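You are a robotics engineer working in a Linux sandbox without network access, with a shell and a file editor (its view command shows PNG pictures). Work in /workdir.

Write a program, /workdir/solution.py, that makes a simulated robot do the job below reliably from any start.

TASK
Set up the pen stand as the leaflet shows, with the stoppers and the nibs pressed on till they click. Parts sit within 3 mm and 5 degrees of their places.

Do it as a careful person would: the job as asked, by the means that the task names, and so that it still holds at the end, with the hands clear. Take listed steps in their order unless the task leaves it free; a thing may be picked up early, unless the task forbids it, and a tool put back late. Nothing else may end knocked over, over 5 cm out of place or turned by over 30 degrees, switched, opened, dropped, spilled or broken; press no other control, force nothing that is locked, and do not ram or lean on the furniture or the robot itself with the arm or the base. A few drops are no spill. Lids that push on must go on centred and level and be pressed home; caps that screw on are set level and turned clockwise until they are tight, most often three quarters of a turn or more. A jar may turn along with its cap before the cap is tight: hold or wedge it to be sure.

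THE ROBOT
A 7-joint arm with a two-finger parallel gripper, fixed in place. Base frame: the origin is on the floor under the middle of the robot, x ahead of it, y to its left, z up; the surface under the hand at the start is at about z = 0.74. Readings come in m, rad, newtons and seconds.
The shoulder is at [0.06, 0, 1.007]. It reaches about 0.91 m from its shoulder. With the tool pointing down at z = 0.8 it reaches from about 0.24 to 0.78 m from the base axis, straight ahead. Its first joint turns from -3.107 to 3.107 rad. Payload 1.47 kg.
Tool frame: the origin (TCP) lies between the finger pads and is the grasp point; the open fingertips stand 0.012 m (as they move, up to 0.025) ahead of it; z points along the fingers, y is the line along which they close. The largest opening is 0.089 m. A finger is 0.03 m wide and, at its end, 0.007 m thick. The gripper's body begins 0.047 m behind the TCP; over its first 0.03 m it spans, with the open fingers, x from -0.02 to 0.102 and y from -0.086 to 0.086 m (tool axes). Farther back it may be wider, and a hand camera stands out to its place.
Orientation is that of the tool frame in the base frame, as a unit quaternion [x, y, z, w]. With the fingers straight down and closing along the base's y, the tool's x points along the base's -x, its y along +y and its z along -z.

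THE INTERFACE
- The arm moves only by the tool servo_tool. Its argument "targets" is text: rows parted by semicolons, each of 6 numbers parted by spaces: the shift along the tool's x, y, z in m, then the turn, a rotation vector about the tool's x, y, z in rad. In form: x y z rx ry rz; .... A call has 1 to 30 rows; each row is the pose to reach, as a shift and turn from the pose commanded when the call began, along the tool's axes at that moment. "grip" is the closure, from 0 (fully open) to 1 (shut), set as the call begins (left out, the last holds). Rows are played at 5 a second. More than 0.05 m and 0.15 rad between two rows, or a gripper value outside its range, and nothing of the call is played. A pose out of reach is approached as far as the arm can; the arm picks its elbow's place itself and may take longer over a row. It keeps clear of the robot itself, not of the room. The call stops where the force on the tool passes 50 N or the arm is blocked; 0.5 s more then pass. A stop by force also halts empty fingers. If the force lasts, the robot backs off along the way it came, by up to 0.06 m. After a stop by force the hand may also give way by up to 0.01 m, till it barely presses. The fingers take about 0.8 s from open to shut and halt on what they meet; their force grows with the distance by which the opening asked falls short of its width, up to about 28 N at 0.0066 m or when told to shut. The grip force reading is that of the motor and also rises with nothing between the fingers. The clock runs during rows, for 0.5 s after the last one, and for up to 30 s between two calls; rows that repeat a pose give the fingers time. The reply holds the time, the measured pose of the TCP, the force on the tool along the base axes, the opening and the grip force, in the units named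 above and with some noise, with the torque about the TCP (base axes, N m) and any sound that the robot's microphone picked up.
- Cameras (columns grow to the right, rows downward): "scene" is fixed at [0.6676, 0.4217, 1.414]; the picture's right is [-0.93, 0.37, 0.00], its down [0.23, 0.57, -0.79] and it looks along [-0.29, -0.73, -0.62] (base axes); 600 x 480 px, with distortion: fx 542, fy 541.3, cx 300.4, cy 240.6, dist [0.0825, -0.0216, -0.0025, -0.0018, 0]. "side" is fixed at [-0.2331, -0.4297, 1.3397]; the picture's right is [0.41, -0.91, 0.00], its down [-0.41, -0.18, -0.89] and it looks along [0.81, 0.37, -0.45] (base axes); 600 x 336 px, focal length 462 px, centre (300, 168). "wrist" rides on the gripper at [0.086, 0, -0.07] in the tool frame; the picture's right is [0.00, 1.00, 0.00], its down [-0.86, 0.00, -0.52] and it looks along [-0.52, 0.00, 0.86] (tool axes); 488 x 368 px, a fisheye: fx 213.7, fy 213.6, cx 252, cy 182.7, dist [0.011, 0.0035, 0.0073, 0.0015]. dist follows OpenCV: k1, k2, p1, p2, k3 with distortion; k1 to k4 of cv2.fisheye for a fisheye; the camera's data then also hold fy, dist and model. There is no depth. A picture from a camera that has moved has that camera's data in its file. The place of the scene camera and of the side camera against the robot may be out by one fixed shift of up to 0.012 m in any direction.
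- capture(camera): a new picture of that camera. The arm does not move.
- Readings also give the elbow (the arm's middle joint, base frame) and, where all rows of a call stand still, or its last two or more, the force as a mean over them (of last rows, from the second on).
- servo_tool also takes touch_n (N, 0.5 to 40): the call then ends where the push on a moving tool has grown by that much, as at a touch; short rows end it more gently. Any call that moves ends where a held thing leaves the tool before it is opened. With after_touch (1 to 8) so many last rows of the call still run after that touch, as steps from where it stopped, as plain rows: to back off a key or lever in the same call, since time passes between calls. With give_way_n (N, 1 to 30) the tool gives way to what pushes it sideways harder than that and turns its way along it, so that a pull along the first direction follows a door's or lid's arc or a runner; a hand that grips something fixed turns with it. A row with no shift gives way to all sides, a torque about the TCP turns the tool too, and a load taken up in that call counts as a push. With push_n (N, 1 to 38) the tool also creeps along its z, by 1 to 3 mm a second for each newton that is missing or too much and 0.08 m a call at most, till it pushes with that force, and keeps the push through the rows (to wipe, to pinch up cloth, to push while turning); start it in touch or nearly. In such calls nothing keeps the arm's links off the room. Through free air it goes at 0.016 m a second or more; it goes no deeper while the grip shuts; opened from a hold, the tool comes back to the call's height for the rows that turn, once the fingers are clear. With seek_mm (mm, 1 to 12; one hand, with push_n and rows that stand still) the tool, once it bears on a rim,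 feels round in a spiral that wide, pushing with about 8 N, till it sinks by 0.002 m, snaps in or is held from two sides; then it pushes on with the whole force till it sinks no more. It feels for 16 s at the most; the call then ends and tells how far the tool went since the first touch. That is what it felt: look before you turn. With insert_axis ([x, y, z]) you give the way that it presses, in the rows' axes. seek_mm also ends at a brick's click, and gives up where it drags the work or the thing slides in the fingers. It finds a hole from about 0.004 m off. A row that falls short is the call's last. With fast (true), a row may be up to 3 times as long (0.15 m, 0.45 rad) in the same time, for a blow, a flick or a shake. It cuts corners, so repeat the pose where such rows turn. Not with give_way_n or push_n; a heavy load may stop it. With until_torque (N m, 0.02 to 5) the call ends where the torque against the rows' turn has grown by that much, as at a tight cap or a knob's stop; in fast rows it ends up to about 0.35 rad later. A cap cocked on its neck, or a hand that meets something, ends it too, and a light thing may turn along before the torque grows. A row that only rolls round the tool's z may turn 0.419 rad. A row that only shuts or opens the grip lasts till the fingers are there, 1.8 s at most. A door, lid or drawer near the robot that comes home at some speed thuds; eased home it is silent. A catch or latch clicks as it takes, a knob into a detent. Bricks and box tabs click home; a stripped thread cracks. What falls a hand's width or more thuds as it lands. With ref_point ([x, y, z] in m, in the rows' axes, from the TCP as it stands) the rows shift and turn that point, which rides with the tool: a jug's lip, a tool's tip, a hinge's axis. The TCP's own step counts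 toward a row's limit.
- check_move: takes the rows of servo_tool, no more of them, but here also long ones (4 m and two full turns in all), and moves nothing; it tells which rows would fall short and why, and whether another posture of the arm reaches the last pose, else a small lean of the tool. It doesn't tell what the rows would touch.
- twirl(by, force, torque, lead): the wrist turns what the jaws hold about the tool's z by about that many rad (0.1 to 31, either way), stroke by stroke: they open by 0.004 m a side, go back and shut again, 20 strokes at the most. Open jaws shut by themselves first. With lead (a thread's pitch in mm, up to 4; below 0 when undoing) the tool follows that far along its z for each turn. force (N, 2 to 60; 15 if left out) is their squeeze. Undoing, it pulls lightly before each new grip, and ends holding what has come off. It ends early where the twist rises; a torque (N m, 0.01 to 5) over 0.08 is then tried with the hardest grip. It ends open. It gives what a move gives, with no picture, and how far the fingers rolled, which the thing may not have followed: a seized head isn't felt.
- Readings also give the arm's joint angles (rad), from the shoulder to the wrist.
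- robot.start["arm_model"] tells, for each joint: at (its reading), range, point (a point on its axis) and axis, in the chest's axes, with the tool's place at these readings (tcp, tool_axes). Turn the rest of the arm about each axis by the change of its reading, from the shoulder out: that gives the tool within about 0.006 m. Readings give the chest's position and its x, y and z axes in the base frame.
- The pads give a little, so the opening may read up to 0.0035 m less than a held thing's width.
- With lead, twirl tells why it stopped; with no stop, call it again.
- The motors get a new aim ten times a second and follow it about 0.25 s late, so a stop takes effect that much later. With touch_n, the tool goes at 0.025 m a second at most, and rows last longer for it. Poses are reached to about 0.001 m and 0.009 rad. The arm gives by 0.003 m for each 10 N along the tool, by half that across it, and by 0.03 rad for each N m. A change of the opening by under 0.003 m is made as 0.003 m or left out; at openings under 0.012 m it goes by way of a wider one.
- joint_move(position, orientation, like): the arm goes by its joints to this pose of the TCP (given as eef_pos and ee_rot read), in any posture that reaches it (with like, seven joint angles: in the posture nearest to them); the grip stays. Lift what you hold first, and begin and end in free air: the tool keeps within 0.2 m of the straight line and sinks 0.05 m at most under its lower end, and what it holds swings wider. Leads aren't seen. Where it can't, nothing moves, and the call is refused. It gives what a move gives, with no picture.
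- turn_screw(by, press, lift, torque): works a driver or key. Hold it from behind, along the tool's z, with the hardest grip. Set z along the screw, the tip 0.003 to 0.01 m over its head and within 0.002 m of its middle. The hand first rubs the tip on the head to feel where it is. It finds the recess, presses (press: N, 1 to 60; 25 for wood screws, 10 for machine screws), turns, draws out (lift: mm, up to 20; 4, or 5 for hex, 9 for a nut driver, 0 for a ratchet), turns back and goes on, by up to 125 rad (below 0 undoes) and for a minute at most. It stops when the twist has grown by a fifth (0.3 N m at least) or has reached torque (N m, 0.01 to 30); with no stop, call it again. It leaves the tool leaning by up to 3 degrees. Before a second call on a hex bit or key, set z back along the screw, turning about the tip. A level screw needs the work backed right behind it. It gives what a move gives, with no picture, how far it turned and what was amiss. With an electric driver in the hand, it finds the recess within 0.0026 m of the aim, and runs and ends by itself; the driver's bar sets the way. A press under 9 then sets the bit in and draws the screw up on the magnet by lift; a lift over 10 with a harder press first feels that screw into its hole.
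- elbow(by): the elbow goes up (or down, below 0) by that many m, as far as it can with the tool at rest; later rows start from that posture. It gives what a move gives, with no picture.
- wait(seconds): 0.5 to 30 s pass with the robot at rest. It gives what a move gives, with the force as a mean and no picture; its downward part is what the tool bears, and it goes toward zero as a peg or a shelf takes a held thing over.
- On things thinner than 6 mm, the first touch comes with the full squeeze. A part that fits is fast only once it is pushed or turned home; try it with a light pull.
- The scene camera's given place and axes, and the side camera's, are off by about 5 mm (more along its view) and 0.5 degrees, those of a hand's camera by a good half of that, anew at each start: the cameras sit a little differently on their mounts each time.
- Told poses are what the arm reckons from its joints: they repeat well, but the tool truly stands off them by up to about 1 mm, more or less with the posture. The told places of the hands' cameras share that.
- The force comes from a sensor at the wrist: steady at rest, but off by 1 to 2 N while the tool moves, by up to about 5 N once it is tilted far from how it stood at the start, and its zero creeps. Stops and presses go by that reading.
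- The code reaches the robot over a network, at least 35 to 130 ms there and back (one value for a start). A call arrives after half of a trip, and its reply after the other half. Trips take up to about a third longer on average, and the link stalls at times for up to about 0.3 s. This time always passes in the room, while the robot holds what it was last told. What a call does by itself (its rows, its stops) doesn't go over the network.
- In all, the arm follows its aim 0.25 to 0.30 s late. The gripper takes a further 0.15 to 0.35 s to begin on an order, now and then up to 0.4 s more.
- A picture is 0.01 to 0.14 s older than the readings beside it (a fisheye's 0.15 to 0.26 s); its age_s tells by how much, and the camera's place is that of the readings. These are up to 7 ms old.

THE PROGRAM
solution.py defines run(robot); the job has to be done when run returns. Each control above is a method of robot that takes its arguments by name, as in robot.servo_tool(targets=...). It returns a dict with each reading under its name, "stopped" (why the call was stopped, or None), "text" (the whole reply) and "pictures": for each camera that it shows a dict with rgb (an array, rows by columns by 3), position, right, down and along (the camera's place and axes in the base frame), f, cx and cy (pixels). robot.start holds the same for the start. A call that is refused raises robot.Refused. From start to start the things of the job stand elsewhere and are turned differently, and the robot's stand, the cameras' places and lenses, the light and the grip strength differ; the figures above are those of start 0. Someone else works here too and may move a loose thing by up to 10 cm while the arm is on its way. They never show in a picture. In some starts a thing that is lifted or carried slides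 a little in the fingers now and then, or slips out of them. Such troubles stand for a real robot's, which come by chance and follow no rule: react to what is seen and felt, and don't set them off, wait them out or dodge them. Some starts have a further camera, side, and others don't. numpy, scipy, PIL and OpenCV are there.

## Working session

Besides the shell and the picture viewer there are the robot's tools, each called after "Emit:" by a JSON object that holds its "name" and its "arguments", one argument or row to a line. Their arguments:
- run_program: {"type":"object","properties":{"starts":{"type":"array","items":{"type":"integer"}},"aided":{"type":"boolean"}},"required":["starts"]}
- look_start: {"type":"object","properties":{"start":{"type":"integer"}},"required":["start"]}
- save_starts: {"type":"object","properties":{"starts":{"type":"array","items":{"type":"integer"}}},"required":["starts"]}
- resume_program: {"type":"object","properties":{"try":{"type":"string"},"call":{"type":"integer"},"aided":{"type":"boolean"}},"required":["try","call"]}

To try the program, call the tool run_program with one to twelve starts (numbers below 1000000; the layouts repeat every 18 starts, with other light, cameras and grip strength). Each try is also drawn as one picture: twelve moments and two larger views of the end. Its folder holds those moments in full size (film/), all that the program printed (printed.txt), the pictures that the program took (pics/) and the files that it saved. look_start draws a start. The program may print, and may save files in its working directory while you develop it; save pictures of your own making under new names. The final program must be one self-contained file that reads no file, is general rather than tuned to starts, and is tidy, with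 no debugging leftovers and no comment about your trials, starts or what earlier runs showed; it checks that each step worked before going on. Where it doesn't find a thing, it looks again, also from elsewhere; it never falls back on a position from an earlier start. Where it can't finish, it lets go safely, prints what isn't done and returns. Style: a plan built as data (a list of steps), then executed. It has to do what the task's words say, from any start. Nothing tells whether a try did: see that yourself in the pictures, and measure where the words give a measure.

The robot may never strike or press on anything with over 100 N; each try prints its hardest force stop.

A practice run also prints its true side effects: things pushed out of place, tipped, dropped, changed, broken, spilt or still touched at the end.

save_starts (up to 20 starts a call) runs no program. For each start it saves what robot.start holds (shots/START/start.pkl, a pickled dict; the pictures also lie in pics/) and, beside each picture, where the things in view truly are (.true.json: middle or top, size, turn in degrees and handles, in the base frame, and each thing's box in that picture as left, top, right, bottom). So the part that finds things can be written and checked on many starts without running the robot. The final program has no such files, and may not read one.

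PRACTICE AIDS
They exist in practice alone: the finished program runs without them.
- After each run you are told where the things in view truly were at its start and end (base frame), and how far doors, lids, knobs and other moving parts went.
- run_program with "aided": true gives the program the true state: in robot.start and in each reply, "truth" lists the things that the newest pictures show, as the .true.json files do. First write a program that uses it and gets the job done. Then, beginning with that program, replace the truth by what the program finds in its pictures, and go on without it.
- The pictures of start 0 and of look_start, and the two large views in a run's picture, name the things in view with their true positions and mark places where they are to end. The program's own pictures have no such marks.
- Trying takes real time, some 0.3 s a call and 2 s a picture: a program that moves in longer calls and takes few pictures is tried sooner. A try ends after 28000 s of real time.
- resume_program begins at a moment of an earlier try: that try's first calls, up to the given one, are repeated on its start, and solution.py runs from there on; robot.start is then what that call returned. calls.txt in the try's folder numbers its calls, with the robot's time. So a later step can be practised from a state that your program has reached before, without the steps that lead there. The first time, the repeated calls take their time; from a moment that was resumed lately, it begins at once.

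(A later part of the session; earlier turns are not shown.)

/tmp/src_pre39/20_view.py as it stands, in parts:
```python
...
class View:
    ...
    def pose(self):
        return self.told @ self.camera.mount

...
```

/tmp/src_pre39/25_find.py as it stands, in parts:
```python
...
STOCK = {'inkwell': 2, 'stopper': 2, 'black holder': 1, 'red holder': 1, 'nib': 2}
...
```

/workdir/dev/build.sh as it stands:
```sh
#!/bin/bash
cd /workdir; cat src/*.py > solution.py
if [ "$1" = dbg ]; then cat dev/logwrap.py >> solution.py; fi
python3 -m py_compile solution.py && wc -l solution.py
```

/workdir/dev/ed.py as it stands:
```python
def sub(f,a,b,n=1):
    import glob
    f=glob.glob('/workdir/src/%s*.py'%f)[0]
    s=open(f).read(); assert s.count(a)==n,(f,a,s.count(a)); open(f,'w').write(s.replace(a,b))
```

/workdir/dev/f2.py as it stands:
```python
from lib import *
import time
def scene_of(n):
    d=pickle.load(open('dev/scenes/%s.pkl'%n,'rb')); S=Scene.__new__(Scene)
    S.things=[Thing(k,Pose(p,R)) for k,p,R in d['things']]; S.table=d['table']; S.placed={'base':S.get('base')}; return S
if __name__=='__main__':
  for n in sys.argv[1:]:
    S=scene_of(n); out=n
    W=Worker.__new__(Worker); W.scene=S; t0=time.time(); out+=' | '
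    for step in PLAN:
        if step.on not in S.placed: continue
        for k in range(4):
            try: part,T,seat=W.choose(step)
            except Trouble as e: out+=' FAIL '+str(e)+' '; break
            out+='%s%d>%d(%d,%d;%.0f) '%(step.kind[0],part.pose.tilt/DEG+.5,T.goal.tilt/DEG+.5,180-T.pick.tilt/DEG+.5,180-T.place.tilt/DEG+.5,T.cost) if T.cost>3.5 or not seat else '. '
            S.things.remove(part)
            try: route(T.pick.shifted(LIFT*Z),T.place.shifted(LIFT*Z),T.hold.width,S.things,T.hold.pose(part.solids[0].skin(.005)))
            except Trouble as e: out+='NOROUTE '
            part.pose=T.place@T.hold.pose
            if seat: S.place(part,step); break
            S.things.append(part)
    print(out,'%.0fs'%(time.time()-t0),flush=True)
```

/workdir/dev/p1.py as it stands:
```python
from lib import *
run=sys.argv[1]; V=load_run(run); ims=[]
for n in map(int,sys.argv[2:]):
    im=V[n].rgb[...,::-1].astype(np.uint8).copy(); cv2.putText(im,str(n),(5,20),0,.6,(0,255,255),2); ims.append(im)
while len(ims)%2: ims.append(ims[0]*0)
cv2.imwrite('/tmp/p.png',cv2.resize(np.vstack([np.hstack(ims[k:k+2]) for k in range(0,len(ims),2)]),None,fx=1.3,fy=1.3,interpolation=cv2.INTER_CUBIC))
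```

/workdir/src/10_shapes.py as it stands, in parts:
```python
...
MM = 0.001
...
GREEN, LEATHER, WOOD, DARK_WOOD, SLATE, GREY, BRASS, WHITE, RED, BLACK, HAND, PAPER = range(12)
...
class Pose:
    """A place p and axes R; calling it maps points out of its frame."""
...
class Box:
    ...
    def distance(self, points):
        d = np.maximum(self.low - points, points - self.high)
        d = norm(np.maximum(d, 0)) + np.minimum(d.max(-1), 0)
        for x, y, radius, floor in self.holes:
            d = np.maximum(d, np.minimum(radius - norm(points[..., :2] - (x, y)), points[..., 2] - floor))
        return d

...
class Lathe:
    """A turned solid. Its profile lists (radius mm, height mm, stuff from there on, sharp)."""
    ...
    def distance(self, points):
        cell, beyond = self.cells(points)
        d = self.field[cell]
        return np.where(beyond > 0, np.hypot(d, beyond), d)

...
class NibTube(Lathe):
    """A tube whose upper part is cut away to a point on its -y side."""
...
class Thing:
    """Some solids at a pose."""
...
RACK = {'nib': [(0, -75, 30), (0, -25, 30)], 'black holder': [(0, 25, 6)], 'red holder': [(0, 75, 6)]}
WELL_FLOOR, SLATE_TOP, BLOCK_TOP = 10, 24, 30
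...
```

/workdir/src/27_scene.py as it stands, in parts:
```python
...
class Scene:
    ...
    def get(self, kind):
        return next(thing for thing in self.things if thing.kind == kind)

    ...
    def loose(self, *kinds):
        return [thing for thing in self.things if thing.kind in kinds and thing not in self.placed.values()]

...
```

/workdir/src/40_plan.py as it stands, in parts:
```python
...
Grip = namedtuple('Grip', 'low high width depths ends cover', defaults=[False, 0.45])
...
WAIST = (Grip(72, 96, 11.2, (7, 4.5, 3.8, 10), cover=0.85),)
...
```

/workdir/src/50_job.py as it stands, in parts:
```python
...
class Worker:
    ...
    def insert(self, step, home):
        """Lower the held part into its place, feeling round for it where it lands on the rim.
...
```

View /tmp/p.png

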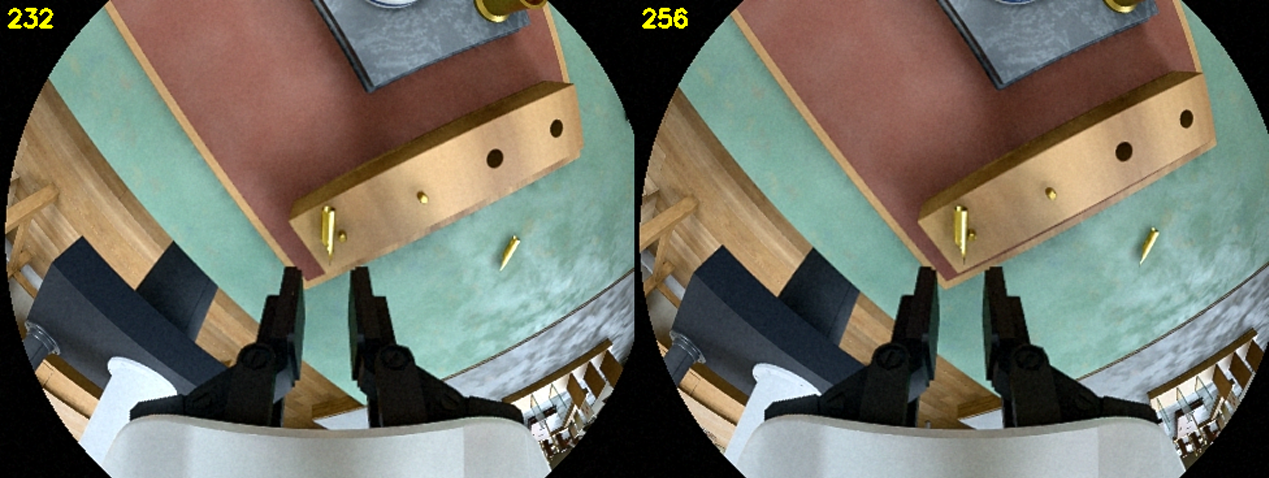

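```bash
cd /workdir; grep -n "capture\|> shove\|> survey" runs/043_start293/trace.txt | awk '/shove/{f=1} f' | head -24 | cut -c1-150; awk '/> shove/{f=1;n=0} f{print; n++} n>9{f=0}' runs/043_start293/trace.txt | cut -c1-170 | head -50
```

```text
634:  > shove nib@(752.3 207.4 743.8) t90.0 h-89 [err(-0.7 1.4 -0.2) t90 y-179] (758.1 169.4 769.2)t166 (760.3 219.4 769.2)t166 cpu677
642:> survey 2 cpu694
644: #240 capture
647: #243 capture
649: #245 capture
651: #247 capture
653: #249 capture
688:  > shove nib@(745.3 213.8 743.8) t90.0 h84 [err(-1.7 3.8 -0.2) t90 y175] (759.6 174.3 766.3)t153 (763.1 254.2 766.3)t153 cpu789
696:> survey 2 cpu808
699: #259 capture
702: #262 capture
704: #264 capture
706: #266 capture
708: #268 capture
739:  > shove nib@(740.9 220.8 743.8) t90.0 h-88 [err(-2.1 1.8 -0.2) t90 y-173] (743.1 244.9 770.4)t140 (750.0 185.3 770.4)t140 cpu873
748:> survey 2 cpu888
751: #279 capture
754: #282 capture
756: #284 capture
758: #286 capture
761: #289 capture
794:  > shove nib@(742.9 203.4 743.8) t90.0 h-89 [err(-2.1 1.4 -0.2) t90 y-175] (744.4 232.9 770.4)t153 (749.0 193.2 770.4)t153 cpu959
801:> survey 2 cpu974
804: #298 capture
  > shove nib@(752.3 207.4 743.8) t90.0 h-89 [err(-0.7 1.4 -0.2) t90 y-179] (758.1 169.4 769.2)t166 (760.3 219.4 769.2)t166 cpu677
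   #232 t440 r1 grip=1 (609.8 228.8 964.7) lean0 j(-0.2 0.1 1.2 2.4) F(0.0 0.6 0.1) gap0.0 gf23  
   #233 t447 r30  (744.2 174.4 965.0) lean13 j(0.3 -0.1 1.2 -0.5) F(-0.2 0.3 -0.2) gap0.0 gf22  
   #234 t450 r11  (758.2 169.3 814.1) lean14 j(0.3 -0.2 0.8 -0.7) F(0.0 0.2 0.1) gap0.0 gf22  
   #235 t451 r4  (758.2 169.8 784.4) lean14 j(0.3 -0.2 0.8 -0.7) F(-0.1 0.3 0.0) gap0.0 gf23  
   #236 t453 r5 touch_n=3 (758.3 169.1 769.1) lean14 j(0.3 -0.2 0.7 -0.7) F(-0.2 0.4 -0.1) gap0.0 gf22  
   #237 t456 r14 touch_n=4 (760.4 220.0 769.0) lean14 j(0.3 -0.2 0.8 -0.6) F(-0.3 0.3 -0.1) gap0.0 gf23  
   #238 t458 r6  (760.2 219.9 814.0) lean14 j(0.3 -0.2 0.9 -0.6) F(0.1 0.2 0.0) gap0.0 gf23  
> survey 2 cpu694
 #239 t464 r27  (451.8 98.8 1070.7) lean1 j(0.5 0.1 1.4 -2.8) F(-0.3 0.5 0.1) gap0.0 gf23  
  > shove nib@(745.3 213.8 743.8) t90.0 h84 [err(-1.7 3.8 -0.2) t90 y175] (759.6 174.3 766.3)t153 (763.1 254.2 766.3)t153 cpu789
   #250 t508 r1 grip=1 (612.5 228.6 964.1) lean0 j(-0.1 0.0 1.2 2.4) F(0.0 0.5 0.5) gap0.0 gf21  
   #251 t514 r30  (760.1 173.8 843.5) lean27 j(0.4 0.2 1.1 0.1) F(0.5 -0.1 -0.6) gap0.0 gf21  
   #252 t516 r3  (759.1 174.1 810.5) lean27 j(0.4 0.2 1.1 0.1) F(0.6 0.3 -0.4) gap0.0 gf21  
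   #253 t517 r4  (759.6 174.7 781.5) lean27 j(0.4 0.2 1.0 0.0) F(0.6 0.2 -0.2) gap0.0 gf21  
   #254 t519 r5 touch_n=3 (759.7 174.6 765.9) lean27 j(0.4 0.2 1.0 0.0) F(0.5 0.3 -0.2) gap0.0 gf20  
   #255 t523 r21 touch_n=4 (763.3 253.6 767.5) lean28 j(0.3 0.2 1.0 0.1) F(0.6 0.1 -0.2) gap0.0 gf21  
   #256 t525 r6  (763.4 253.7 812.3) lean28 j(0.3 0.2 1.1 0.2) F(0.6 0.3 -0.4) gap0.0 gf21  
> survey 2 cpu808
 #257 t532 r30  (475.3 129.4 1070.0) lean8 j(0.5 0.2 1.4 -2.0) F(0.2 0.5 -0.2) gap0.0 gf20  
  > shove nib@(740.9 220.8 743.8) t90.0 h-88 [err(-2.1 1.8 -0.2) t90 y-173] (743.1 244.9 770.4)t140 (750.0 185.3 770.4)t140 cpu873
   #269 t572 r1 grip=1 (612.8 229.2 965.8) lean0 j(-0.1 0.0 1.2 2.4) F(-0.1 0.5 0.4) gap0.0 gf20  
   #270 t579 r30  (743.1 243.7 815.4) lean40 j(0.1 0.7 1.2 1.3) F(1.0 0.1 -0.6) gap0.0 gf21  
   #271 t581 r4  (742.5 244.9 784.6) lean40 j(0.1 0.7 1.2 1.3) F(0.8 0.1 -0.2) gap0.0 gf20  
   #272 t582 r2  (743.8 245.3 785.9) lean40 j(0.1 0.7 1.2 1.3) F(0.7 0.2 -0.2) gap0.0 gf21  
   #273 t583 r2  (743.0 245.0 784.9) lean40 j(0.1 0.7 1.2 1.3) F(0.8 0.2 -0.3) gap0.0 gf21  
   #274 t584 r5 touch_n=3 (743.2 245.0 770.4) lean40 j(0.1 0.7 1.2 1.3) F(0.7 0.0 -0.3) gap0.0 gf20  
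   #275 t586 r17 touch_n=4 (745.0 225.8 770.1) lean40 j(0.1 0.7 1.2 1.3) F(0.8 0.1 -0.5) gap0.0 gf20 stopped in row 7: the force on the tool changed by as much as was ask
   #276 t588 r6  (744.8 225.8 816.1) lean40 j(0.1 0.7 1.2 1.3) F(0.6 0.2 -0.5) gap0.0 gf21  
> survey 2 cpu888
  > shove nib@(742.9 203.4 743.8) t90.0 h-89 [err(-2.1 1.4 -0.2) t90 y-175] (744.4 232.9 770.4)t153 (749.0 193.2 770.4)t153 cpu959
   #290 t644 r1 grip=1 (609.0 229.0 965.5) lean0 j(-0.5 0.2 1.3 2.3) F(0.0 0.8 0.4) gap0.0 gf23  
   #291 t650 r26  (745.0 232.0 815.9) lean27 j(-0.2 0.7 1.3 1.4) F(0.5 0.3 -0.1) gap0.0 gf23  
   #292 t652 r4  (744.3 233.0 785.3) lean27 j(-0.2 0.7 1.2 1.4) F(0.2 0.3 0.0) gap0.0 gf22  
   #293 t653 r5 touch_n=3 (744.7 233.6 770.3) lean27 j(-0.2 0.7 1.2 1.4) F(0.4 0.3 0.2) gap0.0 gf23  
   #294 t656 r12 touch_n=4 (749.0 193.2 770.3) lean27 j(-0.2 0.7 1.2 1.3) F(0.6 0.6 -0.1) gap0.0 gf22  
   #295 t658 r6  (749.5 192.6 815.5) lean27 j(-0.3 0.8 1.3 1.3) F(0.6 0.5 -0.1) gap0.0 gf22  
> survey 2 cpu974
 #296 t665 r30  (532.1 128.9 1069.7) lean14 j(-0.1 0.2 1.4 -0.7) F(0.2 0.4 0.2) gap0.0 gf22  
 #297 t671 r26  (450.2 100.0 1070.0) lean0 j(-0.3 -0.1 1.4 -2.6) F(0.0 0.7 0.1) gap0.0 gf22  
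```

```bash
cd /workdir; cat src/25_find.py
```

```text
# -------------------------------------------------------------- finding things

# How many there are of each part, and the tilts in degrees at which it can rest on a flat top.
STOCK = {'inkwell': 2, 'stopper': 2, 'black holder': 1, 'red holder': 1, 'nib': 2}
REST_TILTS = {'inkwell': (0, 76, 90, 180), 'stopper': (0, 51, 113, 180), 'black holder': (89,), 'red holder': (89,),
              'nib': (0, 90)}
# How a part that falls on a hole or a peg may lodge there: its tilt, and how far its foot is ahead and raised (mm).
LODGINGS = {'inkwell': ((14, -1, 5), (28, -3, 9.5)), 'stopper': ((0, 4, 7), (0, 9, 7), (18, -2, 5), (38, -8, 9)),
            'black holder': ((2, 0, 0), (4, 0, 0)), 'red holder': ((2, 0, 0), (4, 0, 0)),
            'nib': ((9, 0, 0.5), (18, 0, 1))}
TELLTALE = {'inkwell': WHITE, 'stopper': BRASS, 'black holder': BLACK, 'red holder': RED, 'nib': BRASS}
# The contrasts with what lies behind it at which a part begins to show and at which it shows plainly.
CONTRASTS = {'inkwell': (0, 0.35), 'stopper': (0, 0.35), 'black holder': (-0.3, 0.1), 'red holder': (-0.1, 0.2),
             'nib': (0, 0.2)}
WORKSPACE = np.array([(0.22, -0.42), (1.0, 0.66)])
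SURE = 0.34
# How well a thing's colours suit its pixels, how much better than what lies behind it,
# how much these pixels stand out from those round them, and how many they are.
Colours = namedtuple('Colours', 'suits contrast novelty pixels')
HALF_TURN = Pose(R=turn(np.pi * Z))
# How far from where it is expected an edge is looked for in each round of a fit, in pixels.
LONG_REACHES, SHORT_REACHES = (5, 3, 2, 1.5), (3, 2, 1.5, 1.5)
FLAT = ([0.01, 0.01, 1e-5, 1e-4, 1e-4, 0.1], np.eye(3))
NEARLY_FLAT = ([0.01, 0.01, 3e-4, 2e-3, 2e-3, 0.1], np.eye(3))
COCKED = ([3 * MM, 3 * MM, 1 * MM, 0.02, 0.02, 1e-4], np.eye(3))
NUDGES = [Pose(side * way * far, turn(yaw * DEG * Z)) for far, yaw in ((10 * MM, 0), (15 * MM, 3), (15 * MM, -3))
          for way in (X, Y) for side in (-1, 1)]


def floor_at(points, things):
    """The height of the flat top under each point."""
    height = np.full(points.shape[:-1], TABLE_Z)
    for thing in things:
        if thing.kind in ('board', 'base', 'block'):
            box, local = thing.solids[thing.kind == 'base'], thing.pose.local(points)
            over = (np.abs(local[..., :2]) < box.high[:2]).all(-1)
            height = np.where(over, np.maximum(height, thing.pose.p[2] + box.high[2]), height)
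    return height


def resting(kind, middle, tilt, bearing, floor):
    """A part at rest with its middle over a point, its top leaning by tilt towards the bearing."""
    part = Thing(kind, Pose(R=turn(bearing * Z) @ turn(tilt * Y) @ turn(90 * DEG * Z)))
    radii, heights = part.solids[0].rz.T
    lowest = np.min(heights * np.cos(tilt) - radii * abs(np.sin(tilt)))
    part.pose = Pose([*(middle[:2] - part.middle[:2]), floor - lowest], part.pose.R)
    return part


def leeway(part):
    """How far a part at rest may be from where it is thought to be, as fit() takes it."""
    if 5 * DEG < part.pose.tilt < 42 * DEG:
        return COCKED
    if part.standing:
        return [3 * MM, 3 * MM, 2e-4, 2e-3, 2e-3, 0.05 if part.kind == 'nib' else 1e-4], np.eye(3)
    across = unit(np.cross(Z, part.pose.axis))
    height, tip = (0.05 * MM, 1e-3) if part.kind in RACK else (1 * MM, 0.03)
    return [3 * MM, 3 * MM, height, 1e-3, tip, 0.1], np.stack([np.cross(across, Z), across, Z], 1)


def seat_leeway(part):
    """A pen holder has play in its socket, and a nib rides on it."""
    shift, lean = {'nib': (1, 0.02), 'black holder': (0.5, 0.02), 'red holder': (0.5, 0.02)}.get(part.kind, (1, 2e-3))
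    return [shift * MM, shift * MM, 2e-4, lean, lean, 0.05 if part.kind == 'nib' else 1e-4], np.eye(3)


def nudges_of(part):
    """Small moves, in its own frame, from which to fit a part anew."""
    if part.standing:
        return [Pose(way * 2.5 * MM) for way in ring_of(4)]
    middle, up = part.pose.local(part.middle), Z @ part.pose.R
    across = unit(np.cross(up, Z))
    if 'holder' in part.kind:
        return [Pose((along * Z + aside * across) * MM) for along in (0, -3, 3) for aside in (0, -2.5, 2.5)][1:]
    if part.kind == 'nib':
        shifts, turns = (0, -4, 4), [turn(swing * DEG * up) @ spin for swing in (0, 180) for spin in SPINS[::18]]
    else:
        shifts, turns = (0, -2.5, 2.5, -5, 5), [turn(tip * DEG * across) for tip in (0, -14, 14)]
    return [Pose(middle + along * MM * Z, R) @ Pose(-middle) for along in shifts for R in turns][1:]


def search_face(views, kind, places, height):
    """The best of the places (x, y, yaw) for a thing that shows a large face of one stuff."""
    box = MODELS[kind][kind in ('board', 'base')]
    span = box.high - box.low
    shares = grid(np.linspace(0, 1, 6), np.linspace(0, 1, 6))
    rim = shares[(np.abs(shares - 0.5) == 0.5).any(1)]
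    across = [0, 2] if kind == 'leaflet' else [0, 1]
    probes = np.tile(box.high, (len(shares) + len(rim), 1))
    probes[:, across] = box.low[across] + np.vstack([8 * MM + shares * (span[across] - 16 * MM),
                                                     -10 * MM + rim * (span[across] + 20 * MM)])
    probes = box.frame(probes) + height * Z
    weights = np.r_[np.full(len(shares), 1 / len(shares)), np.full(len(rim), -1 / len(rim))]
    grounds = [stuff for stuff in (GREEN, LEATHER) if stuff != box.stuff]
    maps = [(view.matches[..., box.stuff] - view.matches[..., grounds].max(-1)) * view.clear for view in views]

    def merit(places):
        c, s = np.cos(places[:, 2:]), np.sin(places[:, 2:])
        points = np.stack([places[:, :1] + c * probes[:, 0] - s * probes[:, 1],
                           places[:, 1:2] + s * probes[:, 0] + c * probes[:, 1], 0 * c + probes[:, 2]], -1)
        return sum(image[view.cells(points)] for view, image in zip(views, maps)) @ weights / len(views)

    merits = merit(places)
    places = np.array([places[np.argmax(merits - 9 * (places[:, 2] != yaw))] for yaw in np.unique(places[:, 2])])
    for step, keep in ((10 * MM, 12), (5 * MM, 4), (2.5 * MM, 2)):
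        best = places[np.argsort(-merit(places))[:keep]]
        places = (best[:, None] + grid(*[np.arange(-2, 3)] * 3) * (step, step, 6 * step)).reshape(-1, 3)
    merits = merit(places)
    x, y, yaw = places[merits.argmax()]
    return Thing(kind, Pose((x, y, height), turn(yaw * Z))) if merits.max() > 0.25 else None


def refit(thing, views, others, sigma, nudges, reaches=LONG_REACHES, enough=0.8, margin=0.03):
    """Fit the thing from its pose and from nudged ones, and keep the best. Returns the share of edges found."""
    start, best, first = thing.pose, (-1, thing.pose), -1
    for nudge in (Pose(), *nudges):
        thing.pose = start @ nudge
        share = fit(views, [thing], [sigma], [t for t in others if t is not thing], reaches)[0]
        if share > max(best[0], first + margin):
            best = share, thing.pose
        first = share if first < 0 else first
        if share > enough:
            break
    share, thing.pose = best
    return share


class Patch:
    """The pixels round a ball in one view, with how much better each stuff suits them than what lies behind."""

    def __init__(self, view, middle, radius, others, across=36):
        self.view, self.eye = view, view.pose.p
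        reach = view.focal[0] * 1.15 * radius / max(norm(middle - self.eye), 1.5 * radius)
        self.step = max(1, int(2 * reach / across))
        offsets = np.arange(-int(reach / self.step) - 1, int(reach / self.step) + 2) * self.step
        self.width = len(offsets)
        pixels = np.round(view.project(middle)).astype(int) + grid(offsets, offsets)
        self.rays = view.rays(pixels)
        self.depth, behind = cast([*others, view.hand], self.eye, self.rays)
        columns, rows = np.clip(pixels, 0, view.size - 1).T
        self.open = view.inside(pixels, 2)
        self.rgb, self.matches = view.rgb[rows, columns].reshape(self.width, -1, 3), view.matches[rows, columns]
        before = np.where(behind == PAPER, 0.85, self.matches[np.arange(len(pixels)), behind])
        self.gains = (self.matches - before[:, None]) * self.open[:, None]

    def cover(self, thing):
        """The pixels that the thing would fill, and with what."""
        depth, stuff = cast([thing], self.eye, self.rays)
        k = np.flatnonzero((stuff != GREEN) & (depth < self.depth + 1 * MM) & self.open)
        return k, stuff[k]

    def novelty(self, k):
        """For these pixels: how much they differ from their surroundings, from 0 to 1."""
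        mask = np.isin(np.arange(self.width ** 2), k).reshape(self.width, -1).astype(np.uint8)
        mask = cv2.dilate(mask, np.ones((3, 3)), iterations=1 + (self.step == 1))
        filled = cv2.inpaint(self.rgb.astype(np.uint8), mask, 2, cv2.INPAINT_TELEA).astype(np.float32)
        return np.clip(norm((tones(filled) - tones(self.rgb)) / (0.1, 0.2, 0.3)).ravel()[k] - 0.5, 0, 1)

    def slid(self, thing, shifts):
        """The gain in pixels for the thing moved by each of the shifts."""
        k, stuff = self.cover(thing)
        moves = self.view.project(thing.middle + shifts) - self.view.project(thing.middle)
        moves = np.round(moves / self.step).astype(int)
        i, j = (np.clip(a + b[:, None], 0, self.width - 1) for a, b in zip(np.divmod(k, self.width), moves.T))
        return self.gains[i * self.width + j, stuff].sum(1) * self.step ** 2


def colour_check(thing, views, others):
    """What the pixels that the thing would fill say about it."""
    total, count = np.zeros(3), 0
    for view in views:
        if view.inside(view.project(thing.middle), -20):
            patch = Patch(view, thing.middle, 1.1 * thing.radius, [t for t in others if t is not thing], 60)
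            k, stuff = patch.cover(thing)
            total += np.sum([patch.matches[k, stuff], patch.gains[k, stuff], patch.novelty(k)], 1) * patch.step ** 2
            count += len(k) * patch.step ** 2
    return Colours(*total / max(count, 1), count)


def table_top(views):
    """The outline of the table's top, as far as it shows."""
    points = grid(*(np.arange(a - 0.1, b + 0.1, 0.01) for a, b in WORKSPACE.T), [TABLE_Z])
    seen = np.array([view.clear[view.cells(points)] for view in views])
    votes = np.array([view.matches[..., GREEN][view.cells(points)] > 0.9 for view in views])
    green = ((votes & seen).sum(0) > 0.6 * seen.sum(0)).reshape(len(np.unique(points[:, 0])), -1)
    green = cv2.morphologyEx(green.astype(np.uint8), cv2.MORPH_OPEN, np.ones((3, 3)))
    return cv2.convexHull(points[green.ravel() > 0, :2].astype(np.float32))


def within(outline, points):
    """How far the points lie inside a convex outline."""
    corners = outline.reshape(-1, 2)
    inward = unit(np.roll(corners, -1, 0) - corners) @ [(0, 1), (-1, 0)]
    return (points[:, :2] @ inward.T - dot(corners, inward)).min(1)


def peaks(points, level, apart, count):
    """The points of the highest levels, each some way from the others."""
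    order, found = np.argsort(-level)[:np.sum(level > 0.03)], []
    while len(order) and len(found) < count:
        found.append(points[order[0]])
        order = order[norm(points[order] - found[-1]) > apart]
    return np.reshape(found, (-1, 3))


def spots(views, kind, things, table, count):
    """Places where the pictures show a part's colour and the known things don't account for it."""
    radius = MODELS[kind][0].high[0]
    cell = min(radius / 2, 4 * MM)
    board = next(t for t in things if t.kind == 'board')
    axes = [np.arange(max(a, c - 0.4), min(b, c + 0.4), cell) for (a, b), c in zip(WORKSPACE.T, board.pose.p)]
    points = grid(*axes, [TABLE_Z])
    points[:, 2] = floor_at(points, things) + 0.85 * radius
    possible = within(table, points) > 0
    outside = (np.abs(board.pose.local(points)) - board.solids[0].high)[:, :2].max(1)
    weights = np.where(np.abs(outside) < 7 * MM, 0.3, np.interp(outside, (0.05, 0.15), (1, 0.3)))
    for leaflet in (t for t in things if t.kind == 'leaflet'):
        possible &= (np.abs(leaflet.pose.local(points)[:, :2] - (0, 0.2)) > (0.22, 0.2)).any(1)
    gain, seen = np.zeros(len(points)), np.zeros(len(points))
    for view in views:
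        cells = view.cells(points)
        matches, clear = view.matches[cells], view.clear[cells]
        k = np.flatnonzero(possible & clear & (matches[:, TELLTALE[kind]] > 0.5))
        lines = points[k] - view.pose.p
        depth, behind = cast(things, view.pose.p, unit(lines))
        known = np.where(behind == PAPER, 0.9, np.maximum(matches[k, behind], 0.7 * matches[k, WOOD]))
        gain[k] += np.maximum(matches[k, TELLTALE[kind]] - known, 0) * (depth > norm(lines))
        seen += clear
    level = (weights * gain / (seen + 0.5)).reshape(len(axes[0]), -1)
    return peaks(points, gaussian_filter(level, max(radius / 2, 4 * MM) / cell).ravel(), 25 * MM, count)


def apartness(part, others):
    """1 for a part that lies clear of the fixtures, down to 0 for one that would be sunk in one of them."""
    skin = part.pose(part.solids[0].skin(3 * MM))
    sunk = np.any([t.distance(skin) < -2 * MM for t in others if t.kind in ('board', 'base', 'block')], 0)
    return np.clip(1.2 - 6 * sunk.mean(), 0, 1)


def nearest_views(views, point):
    showing = [view for view in views if view.clear[view.cells(point)]]
    return sorted(showing, key=lambda view: norm(view.pose.p - point))[:4]


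def part_guesses(views, kind, things, table, count):
    """For each spot, the poses at rest that suit the pictures best; things may be added between the spots."""
    shifts, radius = grid(*[np.linspace(-10, 10, 11) * MM] * 2, [0]), Thing(kind, Pose()).radius + 10 * MM
    for spot in spots(views, kind, things, table, count):
        patches = [Patch(view, spot, radius, things, 48) for view in nearest_views(views, spot)]
        rivals = []
        for floor in np.unique(floor_at(spot + ring_of(8) * 15 * MM, things)):
            borne = (floor_at((spot + shifts)[:, None] + ring_of(4) * 3 * MM, things) == floor).any(1)
            for tilt in (90,) if kind == 'nib' else REST_TILTS[kind]:
                guesses = []
                for bearing in np.arange(0, 360, 15 if tilt % 180 else 360):
                    part = resting(kind, spot, tilt * DEG, bearing * DEG, floor)
                    gains = borne * sum(patch.slid(part, shifts) for patch in patches)
                    guesses.append((gains.max(), Thing(kind, part.pose.shifted(shifts[gains.argmax()]))))
                guesses.sort(key=lambda guess: -guess[0])
                rivals += guesses[:1] + [g for g in guesses if angle(g[1].pose.axis, guesses[0][1].pose.axis) > 0.8][:1]
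        rivals.sort(key=lambda rival: -rival[0])
        yield [part for gain, part in rivals[:8] if gain >= 0.6 * rivals[0][0]] or [rivals[0][1]]


def backdrop(view, things, table):
    """For each pixel, the depth and the stuff of what is known there; off the table the depth is 0."""
    pixels = np.stack(np.meshgrid(*(np.arange(0.5, n, 2) for n in view.size)), -1)
    rays = view.rays(pixels).reshape(-1, 3)
    depth, behind = cast(things, view.pose.p, rays)
    depth[within(table, view.pose.p + depth[:, None] * rays) < 0] = 0
    return [image.reshape(pixels.shape[:2]).repeat(2, 0).repeat(2, 1)[:view.size[1], :view.size[0]]
            for image in (depth, behind)]


def standing_nibs(views, things, table, count):
    """Nibs that stand anywhere, each with how sure that is.

    Upright, a nib mirrors what it stands on, and shows only by being yellower than that.
    """
    cell, board = 2 * MM, next(t for t in things if t.kind == 'board')
    axes = [c + np.arange(-0.33, 0.33, cell) for c in board.pose.p[:2]]
    feet = grid(*axes, [TABLE_Z])
    feet[:, 2] = floor_at(feet, things)
    points = feet + np.outer((4, 13, 22, 31), MM * Z)[:, None]
    votes, seen = np.zeros((2, *points.shape[:2]))
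    for view in views:
        depth, behind = backdrop(view, things, table)
        cells, yellow = view.cells(points), cv2.dilate(np.uint8(np.isin(behind, (BRASS, DARK_WOOD))), np.ones((4, 4)))
        shown = view.clear[cells] & (depth[cells] > norm(points - view.pose.p))
        shown = shown * np.where(yellow[cells], 0.25, 1)
        votes += view.glints[cells] * shown * (yellow[cells] == 0)
        seen += shown
    level = gaussian_filter((np.sqrt(votes / (seen + 0.7)).mean(0) ** 2).reshape(len(axes[0]), -1), 0.7).ravel()
    for foot in peaks(feet, level * (level > 0.35), 12 * MM, count):
        nib = Thing('nib', Pose(foot))
        near = nearest_views(views, nib.middle)
        refit(nib, near, things, leeway(nib), [Pose(R=R) for R in SPINS[4::4]], SHORT_REACHES, enough=1, margin=0)
        yield confirm(nib, near, things) * np.interp(level[norm(feet - foot).argmin()], (0.2, 0.55), (0, 1.15)), nib


def rod_guesses(views, kind, things, table, count):
    """Poses for a pen holder that lies or leans anywhere.

    They are lines through the places where the pictures agree on the colours of its shaft and its ferrule.
    """
    cell, board = 4 * MM, next(t for t in things if t.kind == 'board')
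    axes = [*(c + np.arange(-0.36, 0.36, cell) for c in board.pose.p[:2]), TABLE_Z + np.arange(4 * MM, 0.165, cell)]
    points, shape = grid(*axes).astype(np.float32), tuple(map(len, axes))
    votes, seen = np.zeros((2, len(points))), np.zeros(len(points))
    for view in views:
        depth, behind = backdrop(view, things, table)
        known = np.take_along_axis(view.matches, behind[..., None], -1)
        gains = view.matches - np.where(behind[..., None] == PAPER, 0.85, known)
        cells = view.cells(points)
        shown = view.clear[cells] & (depth[cells] > norm(points - view.pose.p))
        votes += [cv2.morphologyEx(gains[..., stuff].clip(0), cv2.MORPH_CLOSE, np.ones((4, 4)))[cells] * shown
                  for stuff in (TELLTALE[kind], BRASS)]
        seen += shown
    levels = [gaussian_filter(level, 0.7) - gaussian_filter(level, (3, 3, 0))
              for level in (votes * (seen > 2) / (seen + 1.5)).reshape(2, *shape)]
    shafts, ferrules = (peaks(points, level.ravel(), 5 * MM, most) for level, most in zip(levels, (300, 60)))
    lines = (ferrules[:, None] - shafts).reshape(-1, 3)
    apt = np.abs(norm(lines) - 0.07) < 0.04
    ways, starts = unit(lines[apt]), ferrules.repeat(len(shafts), 0)[apt]
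    steps = np.arange(-32, 7) * cell
    where = np.moveaxis((starts[:, None] + steps[:, None] * ways[:, None] - points[0]) / cell, -1, 0)
    shaft, ferrule = (map_coordinates(level, where, order=1).cumsum(1) for level in levels)
    merits = (shaft[:, 26:-5] - shaft[:, :-31]).clip(0) * (0.2 + ferrule[:, 31:] - ferrule[:, 26:-5])
    feet, merits = starts + (steps[merits.argmax(1), None] + cell / 2) * ways, merits.max(1)
    merits[np.minimum(feet, feet + 0.125 * ways)[:, 2] < TABLE_Z] = 0
    for _ in range(count):
        if len(merits) and merits.max() > 0.1:
            k = merits.argmax()
            merits[(norm(feet - feet[k]) < 25 * MM) & (ways @ ways[k] > 0.95)] = 0
            rod = Thing(kind, Pose(feet[k], turn(between(Z, ways[k]))))
            nudges, sigma = [Pose(2.5 * MM * way) for way in ring_of(4)], ([3 * MM] * 3 + [0.05] * 3, np.eye(3))
            refit(rod, nearest_views(views, rod.middle), things, sigma, nudges, SHORT_REACHES)
            yield [sunk(rod, things)]


def sunk(rod, things):
    """The pen holder as it comes to rest on the flat tops, where that is about as it is seen."""
    heights, radii = np.arange(0, 121, 2) * MM, rod.solids[0].rz[1:7]
    poses = [Pose(rod.middle, turn(tip * DEG * unit(np.cross(Z, rod.pose.axis)))) @ rod.pose.shifted(-rod.middle)
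             for tip in np.arange(-7, 7.1, 0.25)]
    spines = np.array([pose(heights[:, None] * Z) for pose in poses])
    undersides = spines[..., 2] - np.sin(rod.pose.tilt) * np.interp(heights, *radii.T[::-1])
    lifts = (floor_at(spines, things) - undersides).max(1)
    k = lifts.argmin()
    return Thing(rod.kind, poses[k].shifted(lifts[k] * Z)) if 0 < k < len(poses) - 1 and abs(lifts[k]) < 4 * MM else rod


def make_out(rivals, views, others):
    """How sure it is that one of these guesses at a part is right, and that part, fitted to the pictures."""
    views = nearest_views(views, rivals[0].middle)
    if len(views) < 2:
        return 0, None
    part = likeliest(rivals, views, others)

    def plainness():
        colours = colour_check(part, views, others)
        shows = np.interp(colours.contrast, CONTRASTS[part.kind], (0, 1))
        return apartness(part, others) * np.sqrt(colours.suits) * shows

    return (confirm(part, views, others) * plainness(), part) if plainness() > 0.1 else (0, None)


def sightings(views, kind, things, table, count):
    """Loose parts of a kind that the pictures may show, each with how sure that is."""
    if kind == 'nib':
        yield from standing_nibs(views, things, table, count)
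    for rivals in (rod_guesses if 'holder' in kind else part_guesses)(views, kind, things, table, count):
        yield make_out(rivals, views, things)


def likeliest(rivals, views, others):
    """Fit rival guesses at one part; returns the one that accounts for most in the pictures."""
    def merit(part):
        edges = fit(views, [part], [leeway(part)], others, SHORT_REACHES)[0]
        colours = colour_check(part, views, others)
        return colours.contrast * colours.pixels * edges * apartness(part, others)

    return max(rivals, key=merit)


def confirm(part, views, others, seated=False):
    """Fit a part where it is expected; returns how sure it is that the part is there, from 0 to 1."""
    others = [thing for thing in others if thing is not part]
    facings = [Pose(R=R) for R in SPINS[9::9] if part.kind == 'nib']
    sigma, nudges = (seat_leeway(part), facings) if seated else (leeway(part), nudges_of(part))
    if part.kind == 'nib' and not part.standing:
        part.pose, nudges = likeliest([Thing('nib', part.pose @ n) for n in (Pose(), *nudges)], views, others).pose, ()
    edges = refit(part, views, others, sigma, nudges, SHORT_REACHES)
    colours = colour_check(part, views, others)
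    return edges * np.sqrt(colours.suits) * colours.novelty * np.clip(1 + seated * colours.contrast, 0, 1)


def confirm_lodged(part, views, others, seated=False):
    """Like confirm(), for a part in a hole or on a peg; one that has fallen there may be cocked."""
    others, place = [thing for thing in others if thing is not part], part.pose
    sure = confirm(part, views, others, seated)
    if sure > 0.55 or sure < 0.1 and colour_check(part, views, others).contrast < 0.1:
        return sure
    rival = Thing(part.kind, place)
    leans = [Pose((ahead * way + raised * Z) * MM, turn(tilt * DEG * np.cross(Z, way)))
             for tilt, ahead, raised in LODGINGS[part.kind] for way in ring_of(10)]
    refit(rival, nearest_views(views, part.middle), others, COCKED, leans, SHORT_REACHES)
    rival_sure = confirm(rival, views, others)
    if rival_sure < sure + 0.08 or norm((rival.middle - place.p)[:2]) > 14 * MM:
        return sure
    part.pose = rival.pose
    return rival_sure


def follow_slide(part, view, others, pads, swings):
    """Fit a held part, which may have slid down between the pads or swung about them; says if it shows well enough."""
    down, pivot, hinge = -Z @ part.pose.R, part.pose.local(pads.p), pads.R[:, 1] @ part.pose.R
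    moves = [*grid((2.5, 5, 7.5, 10), [0]), *grid((0, 3, -3), (4, -4, 8, -8, 12, -12, 16, -16) * swings)]
    nudges = [Pose(pivot + by * MM * down, turn(tip * DEG * hinge)) @ Pose(-pivot) for by, tip in moves]
    across = unit(np.cross(pads.R[:, 1], Z))
    aside, swing, margin = (1.5 * MM, 0.03, 0.2) if swings else (0.25 * MM, 0.002, 0.15)
    sigma = [aside, 0.25 * MM, 1 * MM, 0.002, swing, 0.002], np.stack([across, np.cross(Z, across), Z], 1)
    return refit(part, [view], others, sigma, nudges, SHORT_REACHES, 0.9 - margin, margin) > 0.4
```

```bash
cd /workdir; python3 dev/p1.py 043_start293 243 245 247 249
```

```text
(no output)
```

View /tmp/p.png

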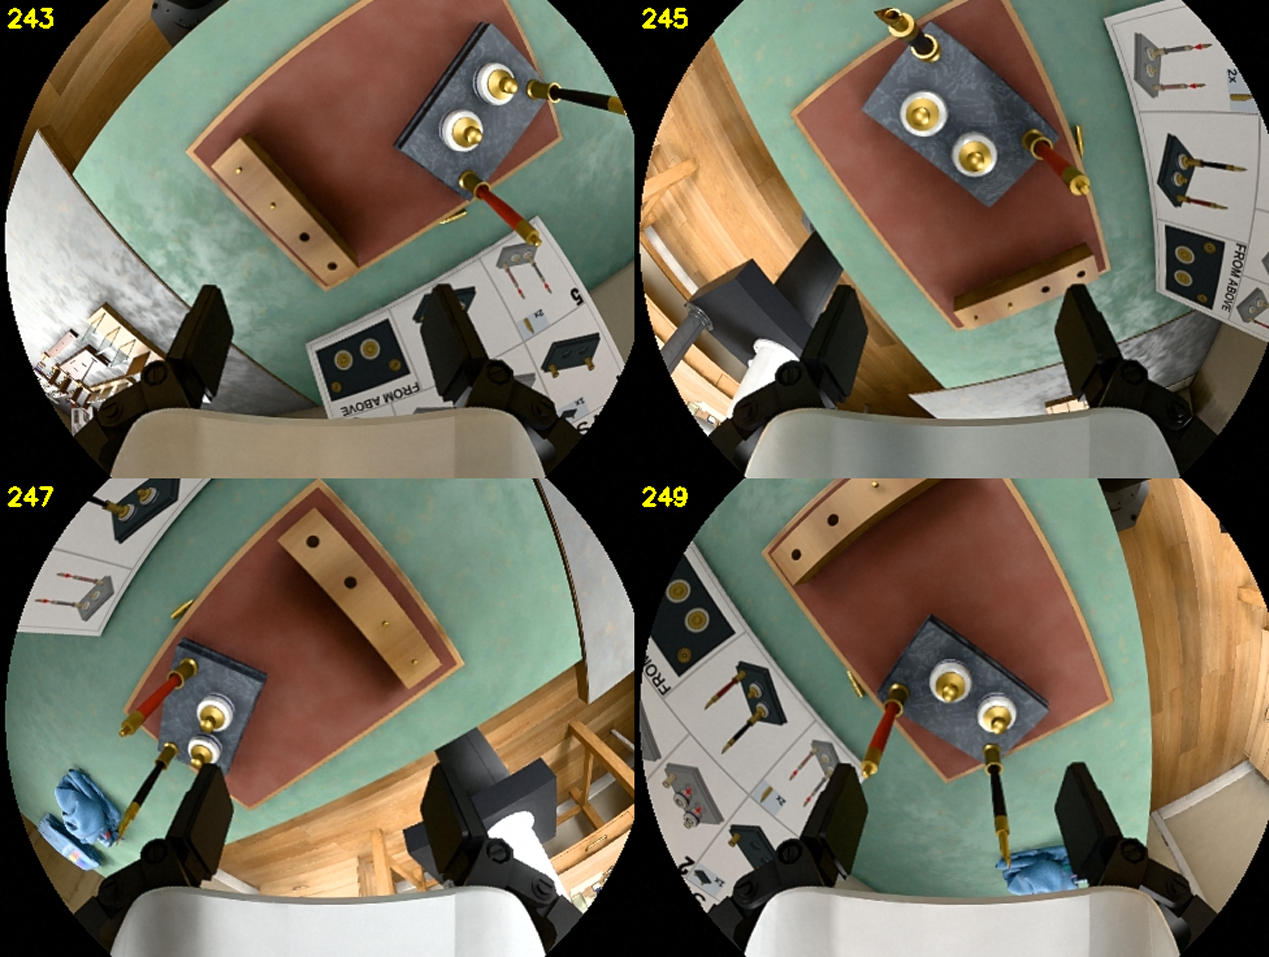

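```bash
cd /workdir; cp -r src /tmp/src_043; cat > /tmp/e.py <<'EOF'
import sys; sys.path.insert(0,'dev')
from ed import sub
sub('10', """    'nib': [NibTube()],
""", """    'nib': [NibTube()],
    'peg': [Lathe([(0, 0, BRASS, 0), (2.7, 0, BRASS, 1), (2.7, 8, BRASS, 1), (0, 8, BRASS, 0)])],
""")
sub('27', """        self.complete = all([self.find_loose(kind, wanted[kind], found) for kind in STOCK])
""", """        self.complete = all([self.find_loose(kind, wanted[kind], found) for kind in STOCK])
        self.things += self.bare_pegs()
""")
sub('27', """    def find_loose(self""", """    def bare_pegs(self):
        \"\"\"A peg for each empty place on the block; an empty block looks much the same from both ends.\"\"\"
        places = [self.get('block').pose(np.array((x, y, BLOCK_TOP)) * MM) for row in RACK.values() for x, y, _ in row]
        taken = [part for part in self.loose(*RACK) if part.standing]
        return [Thing('peg', Pose(p)) for p in places if all(part.distance(p) > 3 * MM for part in taken)]

    def find_loose(self""")
sub('40', """         'nib': (Grip(6, 18, 8, (4.5, 2.8, 2, 1.2, 7.5)), Grip(14, 24, 8, (2.8, 1.5)))}""",
"""         'nib': (*TUBE, Grip(0, 38, 38, (3.2, 2.5, 4), True))}""")
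sub('40', """GRIPS = {'inkwell'""", """TUBE = (Grip(6, 18, 8, (4.5, 2.8, 2, 1.2, 7.5)), Grip(14, 24, 8, (2.8, 1.5)))
GRIPS = {'inkwell'""")
sub('40', """'red holder': WAIST, 'nib': GRIPS['nib']}""", """'red holder': WAIST, 'nib': TUBE}""")
EOF
python3 /tmp/e.py; sed -i "s/^DROPS = .*/DROPS = []/" dev/logwrap.py; dev/build.sh dbg; cat dev/g1.py; grep -n "survey 3" -B3 runs/043_start293/trace.txt | cut -c1-120;  grep -n "survey 4" -B3 runs/043_start302/trace.txt | cut -c1-120; grep -n "survey 2" -B3 runs/043_start303/trace.txt | cut -c1-120; grep -n "> survey 2" -B3 runs/043_start293/trace.txt | cut -c1-120
```

```text
2206 solution.py
"""Lying nibs near the work (seeds >= 1000: cached real cases): what does the planner do?"""
from f2 import *
from multiprocessing import Pool
REAL=[]
for f in sorted(glob.glob('dev/nibs/*.pkl')):
    d=pickle.load(open(f,'rb'))
    if not any(norm(np.array(d['t']['centre'])-e['t']['centre'])<.006 for e in REAL): REAL.append(d)
def setup(seed):
    r=np.random.default_rng(seed); S=scene_of(r.integers(0,16))
    if seed>=1000:
        d=REAL[seed-1000]; S.things=[Thing(k,Pose(p,R)) for k,p,R in d['things']]; S.placed={'base':S.get('base')}; S.table=d['table']
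    S.things=[t for t in S.things if t.kind not in STOCK]
    for step in PLAN[:7]: S.place(Thing(step.kind,S.seat(step)),step)
    if seed>=1000:
        p=np.array(d['t']['centre']); t=resting('nib',p,90*DEG,(d['t']['yaw']-90)*DEG,floor_at(p,S.things)); S.things.append(t); return S,t
    a=S.get('block').pose([0,-.05,0]); b=S.seat(PLAN[7]).p
    for _ in range(999):
        p=a+(b-a)*r.uniform(0 if seed<500 else .8,1.1)+np.r_[r.normal(0,.035,2),0]; fl=floor_at(p[None],S.things)[0]
        t=resting('nib',p,90*DEG,r.uniform(0,6.28),fl); sk=t.pose(t.solids[0].skin(.003))
        if distances(sk,S.things,.01).min()>-.0003 and (floor_at(t.pose(np.outer((.008,.02),Z)),S.things)==fl).all(): break
    S.things.append(t); return S,t
def after(t,d,things,r):
    way=unit(d); p=t.middle.copy(); fl=floor_at(p,things); along=abs(t.pose.axis@way)>.85
    b=heading(t.pose.axis) if along else heading(way)+np.pi/2*np.sign(np.cross(way,t.pose.axis)[2])
    end=p+d-.004*way-(0 if along else (.019*abs(t.pose.axis@way))*way)
    for s in np.arange(0,norm(end-p),.002):
        if floor_at(p+s*way,things)<fl-.005: end=p+(s+r.uniform(.012,.03))*way; break
    for k in range(200):
        q=end+np.r_[r.normal(0,.002+.0002*k,2),0]; u=resting('nib',q,90*DEG,b+r.normal(0,.1+.01*k),floor_at(q,things))
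        if distances(u.pose(u.solids[0].skin(.003)),things,.01).min()>-.0003: break
    t.pose=u.pose
def go(seed):
    S,t=setup(seed); step=PLAN[7]; out='%d '%seed; t0=time.time(); r=np.random.default_rng(seed)
    for k in range(5):
        things=S.without(t); q=S.get('base').pose.local(t.middle)*1e3
        out+='(%d,%d,z%d,h%d T%.1f)'%(q[0],q[1],t.middle[2]*1e3,heading(t.pose.axis@S.get('base').pose.R)/DEG,tightness(t.middle[None],things)[0])
        T=plan_transfer(t,STEADY_GRIPS['nib'],[(0,S.seat(step).shifted(-.003*Z))],things)
        if T: out+=' direct(%d,%d;%.0f h%.1f)'%(180-T.pick.tilt/DEG+.5,180-T.place.tilt/DEG+.5,T.cost,T.hold.cost); return k,True,out+' %.0fs'%(time.time()-t0)
        for tilt in (0,90):
            T=plan_transfer(t,GRIPS['nib'],free_places(S,t,tilt),things)
            if T and T.cost<AWKWARD: out+=' down%d(%d,%d;%.0f h%.1f)'%(tilt,180-T.pick.tilt/DEG+.5,180-T.place.tilt/DEG+.5,T.cost,T.hold.cost); return k,True,out+' %.0fs'%(time.time()-t0)
        if T: out+=' awk%.0f'%T.cost
        t1=time.time(); P=plan_shove(S,t)
        if not P: return k,False,out+' STUCK %.0fs'%(time.time()-t1)
        d=P[1].p-P[0].p; out+=' shove(%dmm lean%d %.0fs) '%(norm(d)*1e3,180-P[0].tilt/DEG+.5,time.time()-t1)
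        after(t,d,things,r)
    return 5,False,out
if __name__=='__main__':
    R=[]; seeds=[s for a in sys.argv[1].split(',') for s in (range(*map(int,a.split(':'))) if ':' in a else [int(a)]) if s<1000+len(REAL)]
    for k,ok,out in Pool(2).imap(go,seeds):
        R.append((k,ok))
        if k or not ok or len(sys.argv)>2: print(out,flush=True)
    print(Counter(R))
848- !  no nib can be reached
849-> recover  cpu1039
850- #311 t710 r6  (607.2 228.5 1009.8) lean0 j(-0.2 0.1 1.4 2.4) F(-0.1 0.5 0.3) gap88.8 gf0  
851:> survey 3 cpu1047
827-> recover  cpu880
828- #309 t599 r1 grip=0.775 (626.7 216.5 980.5) lean18 j(-0.0 -0.2 1.6 -0.9) F(-0.4 0.7 -0.2) gap19.9 gf0  
829- #310 t601 r6  (626.3 217.4 1025.3) lean18 j(-0.0 -0.2 1.8 -1.0) F(-0.5 0.7 0.1) gap19.9 gf0  
830:> survey 4 cpu889
563-> recover  cpu527
564- #212 t394 r1 grip=0.775 (523.8 140.0 968.0) lean0 j(-0.5 0.0 1.1 -0.1) F(-0.1 -0.1 0.0) gap20.1 gf0  
565- #213 t396 r6  (524.2 139.8 1013.3) lean0 j(-0.5 0.0 1.2 -0.1) F(0.0 0.2 0.1) gap20.1 gf0  
566:> survey 2 cpu529
586-> recover  cpu555
587- #217 t385 r1 grip=0.775 (680.9 209.5 962.3) lean88 j(0.0 1.6 1.4 0.7) F(1.1 -0.7 -1.6) gap20.0 gf0  
588- #218 t387 r6  (680.5 209.9 1007.3) lean88 j(0.1 1.6 1.4 0.8) F(1.0 -0.8 -1.6) gap20.0 gf0  
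589:> survey 2 cpu556
--
639-   #236 t453 r5 touch_n=3 (758.3 169.1 769.1) lean14 j(0.3 -0.2 0.7 -0.7) F(-0.2 0.4 -0.1) gap0.0 gf22  
640-   #237 t456 r14 touch_n=4 (760.4 220.0 769.0) lean14 j(0.3 -0.2 0.8 -0.6) F(-0.3 0.3 -0.1) gap0.0 gf23  
641-   #238 t458 r6  (760.2 219.9 814.0) lean14 j(0.3 -0.2 0.9 -0.6) F(0.1 0.2 0.0) gap0.0 gf23  
642:> survey 2 cpu694
--
693-   #254 t519 r5 touch_n=3 (759.7 174.6 765.9) lean27 j(0.4 0.2 1.0 0.0) F(0.5 0.3 -0.2) gap0.0 gf20  
694-   #255 t523 r21 touch_n=4 (763.3 253.6 767.5) lean28 j(0.3 0.2 1.0 0.1) F(0.6 0.1 -0.2) gap0.0 gf21  
695-   #256 t525 r6  (763.4 253.7 812.3) lean28 j(0.3 0.2 1.1 0.2) F(0.6 0.3 -0.4) gap0.0 gf21  
696:> survey 2 cpu808
--
745-   #274 t584 r5 touch_n=3 (743.2 245.0 770.4) lean40 j(0.1 0.7 1.2 1.3) F(0.7 0.0 -0.3) gap0.0 gf20  
746-   #275 t586 r17 touch_n=4 (745.0 225.8 770.1) lean40 j(0.1 0.7 1.2 1.3) F(0.8 0.1 -0.5) gap0.0 gf20 stopped in row 
747-   #276 t588 r6  (744.8 225.8 816.1) lean40 j(0.1 0.7 1.2 1.3) F(0.6 0.2 -0.5) gap0.0 gf21  
748:> survey 2 cpu888
--
798-   #293 t653 r5 touch_n=3 (744.7 233.6 770.3) lean27 j(-0.2 0.7 1.2 1.4) F(0.4 0.3 0.2) gap0.0 gf23  
799-   #294 t656 r12 touch_n=4 (749.0 193.2 770.3) lean27 j(-0.2 0.7 1.2 1.3) F(0.6 0.6 -0.1) gap0.0 gf22  
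800-   #295 t658 r6  (749.5 192.6 815.5) lean27 j(-0.3 0.8 1.3 1.3) F(0.6 0.5 -0.1) gap0.0 gf22  
801:> survey 2 cpu974
```

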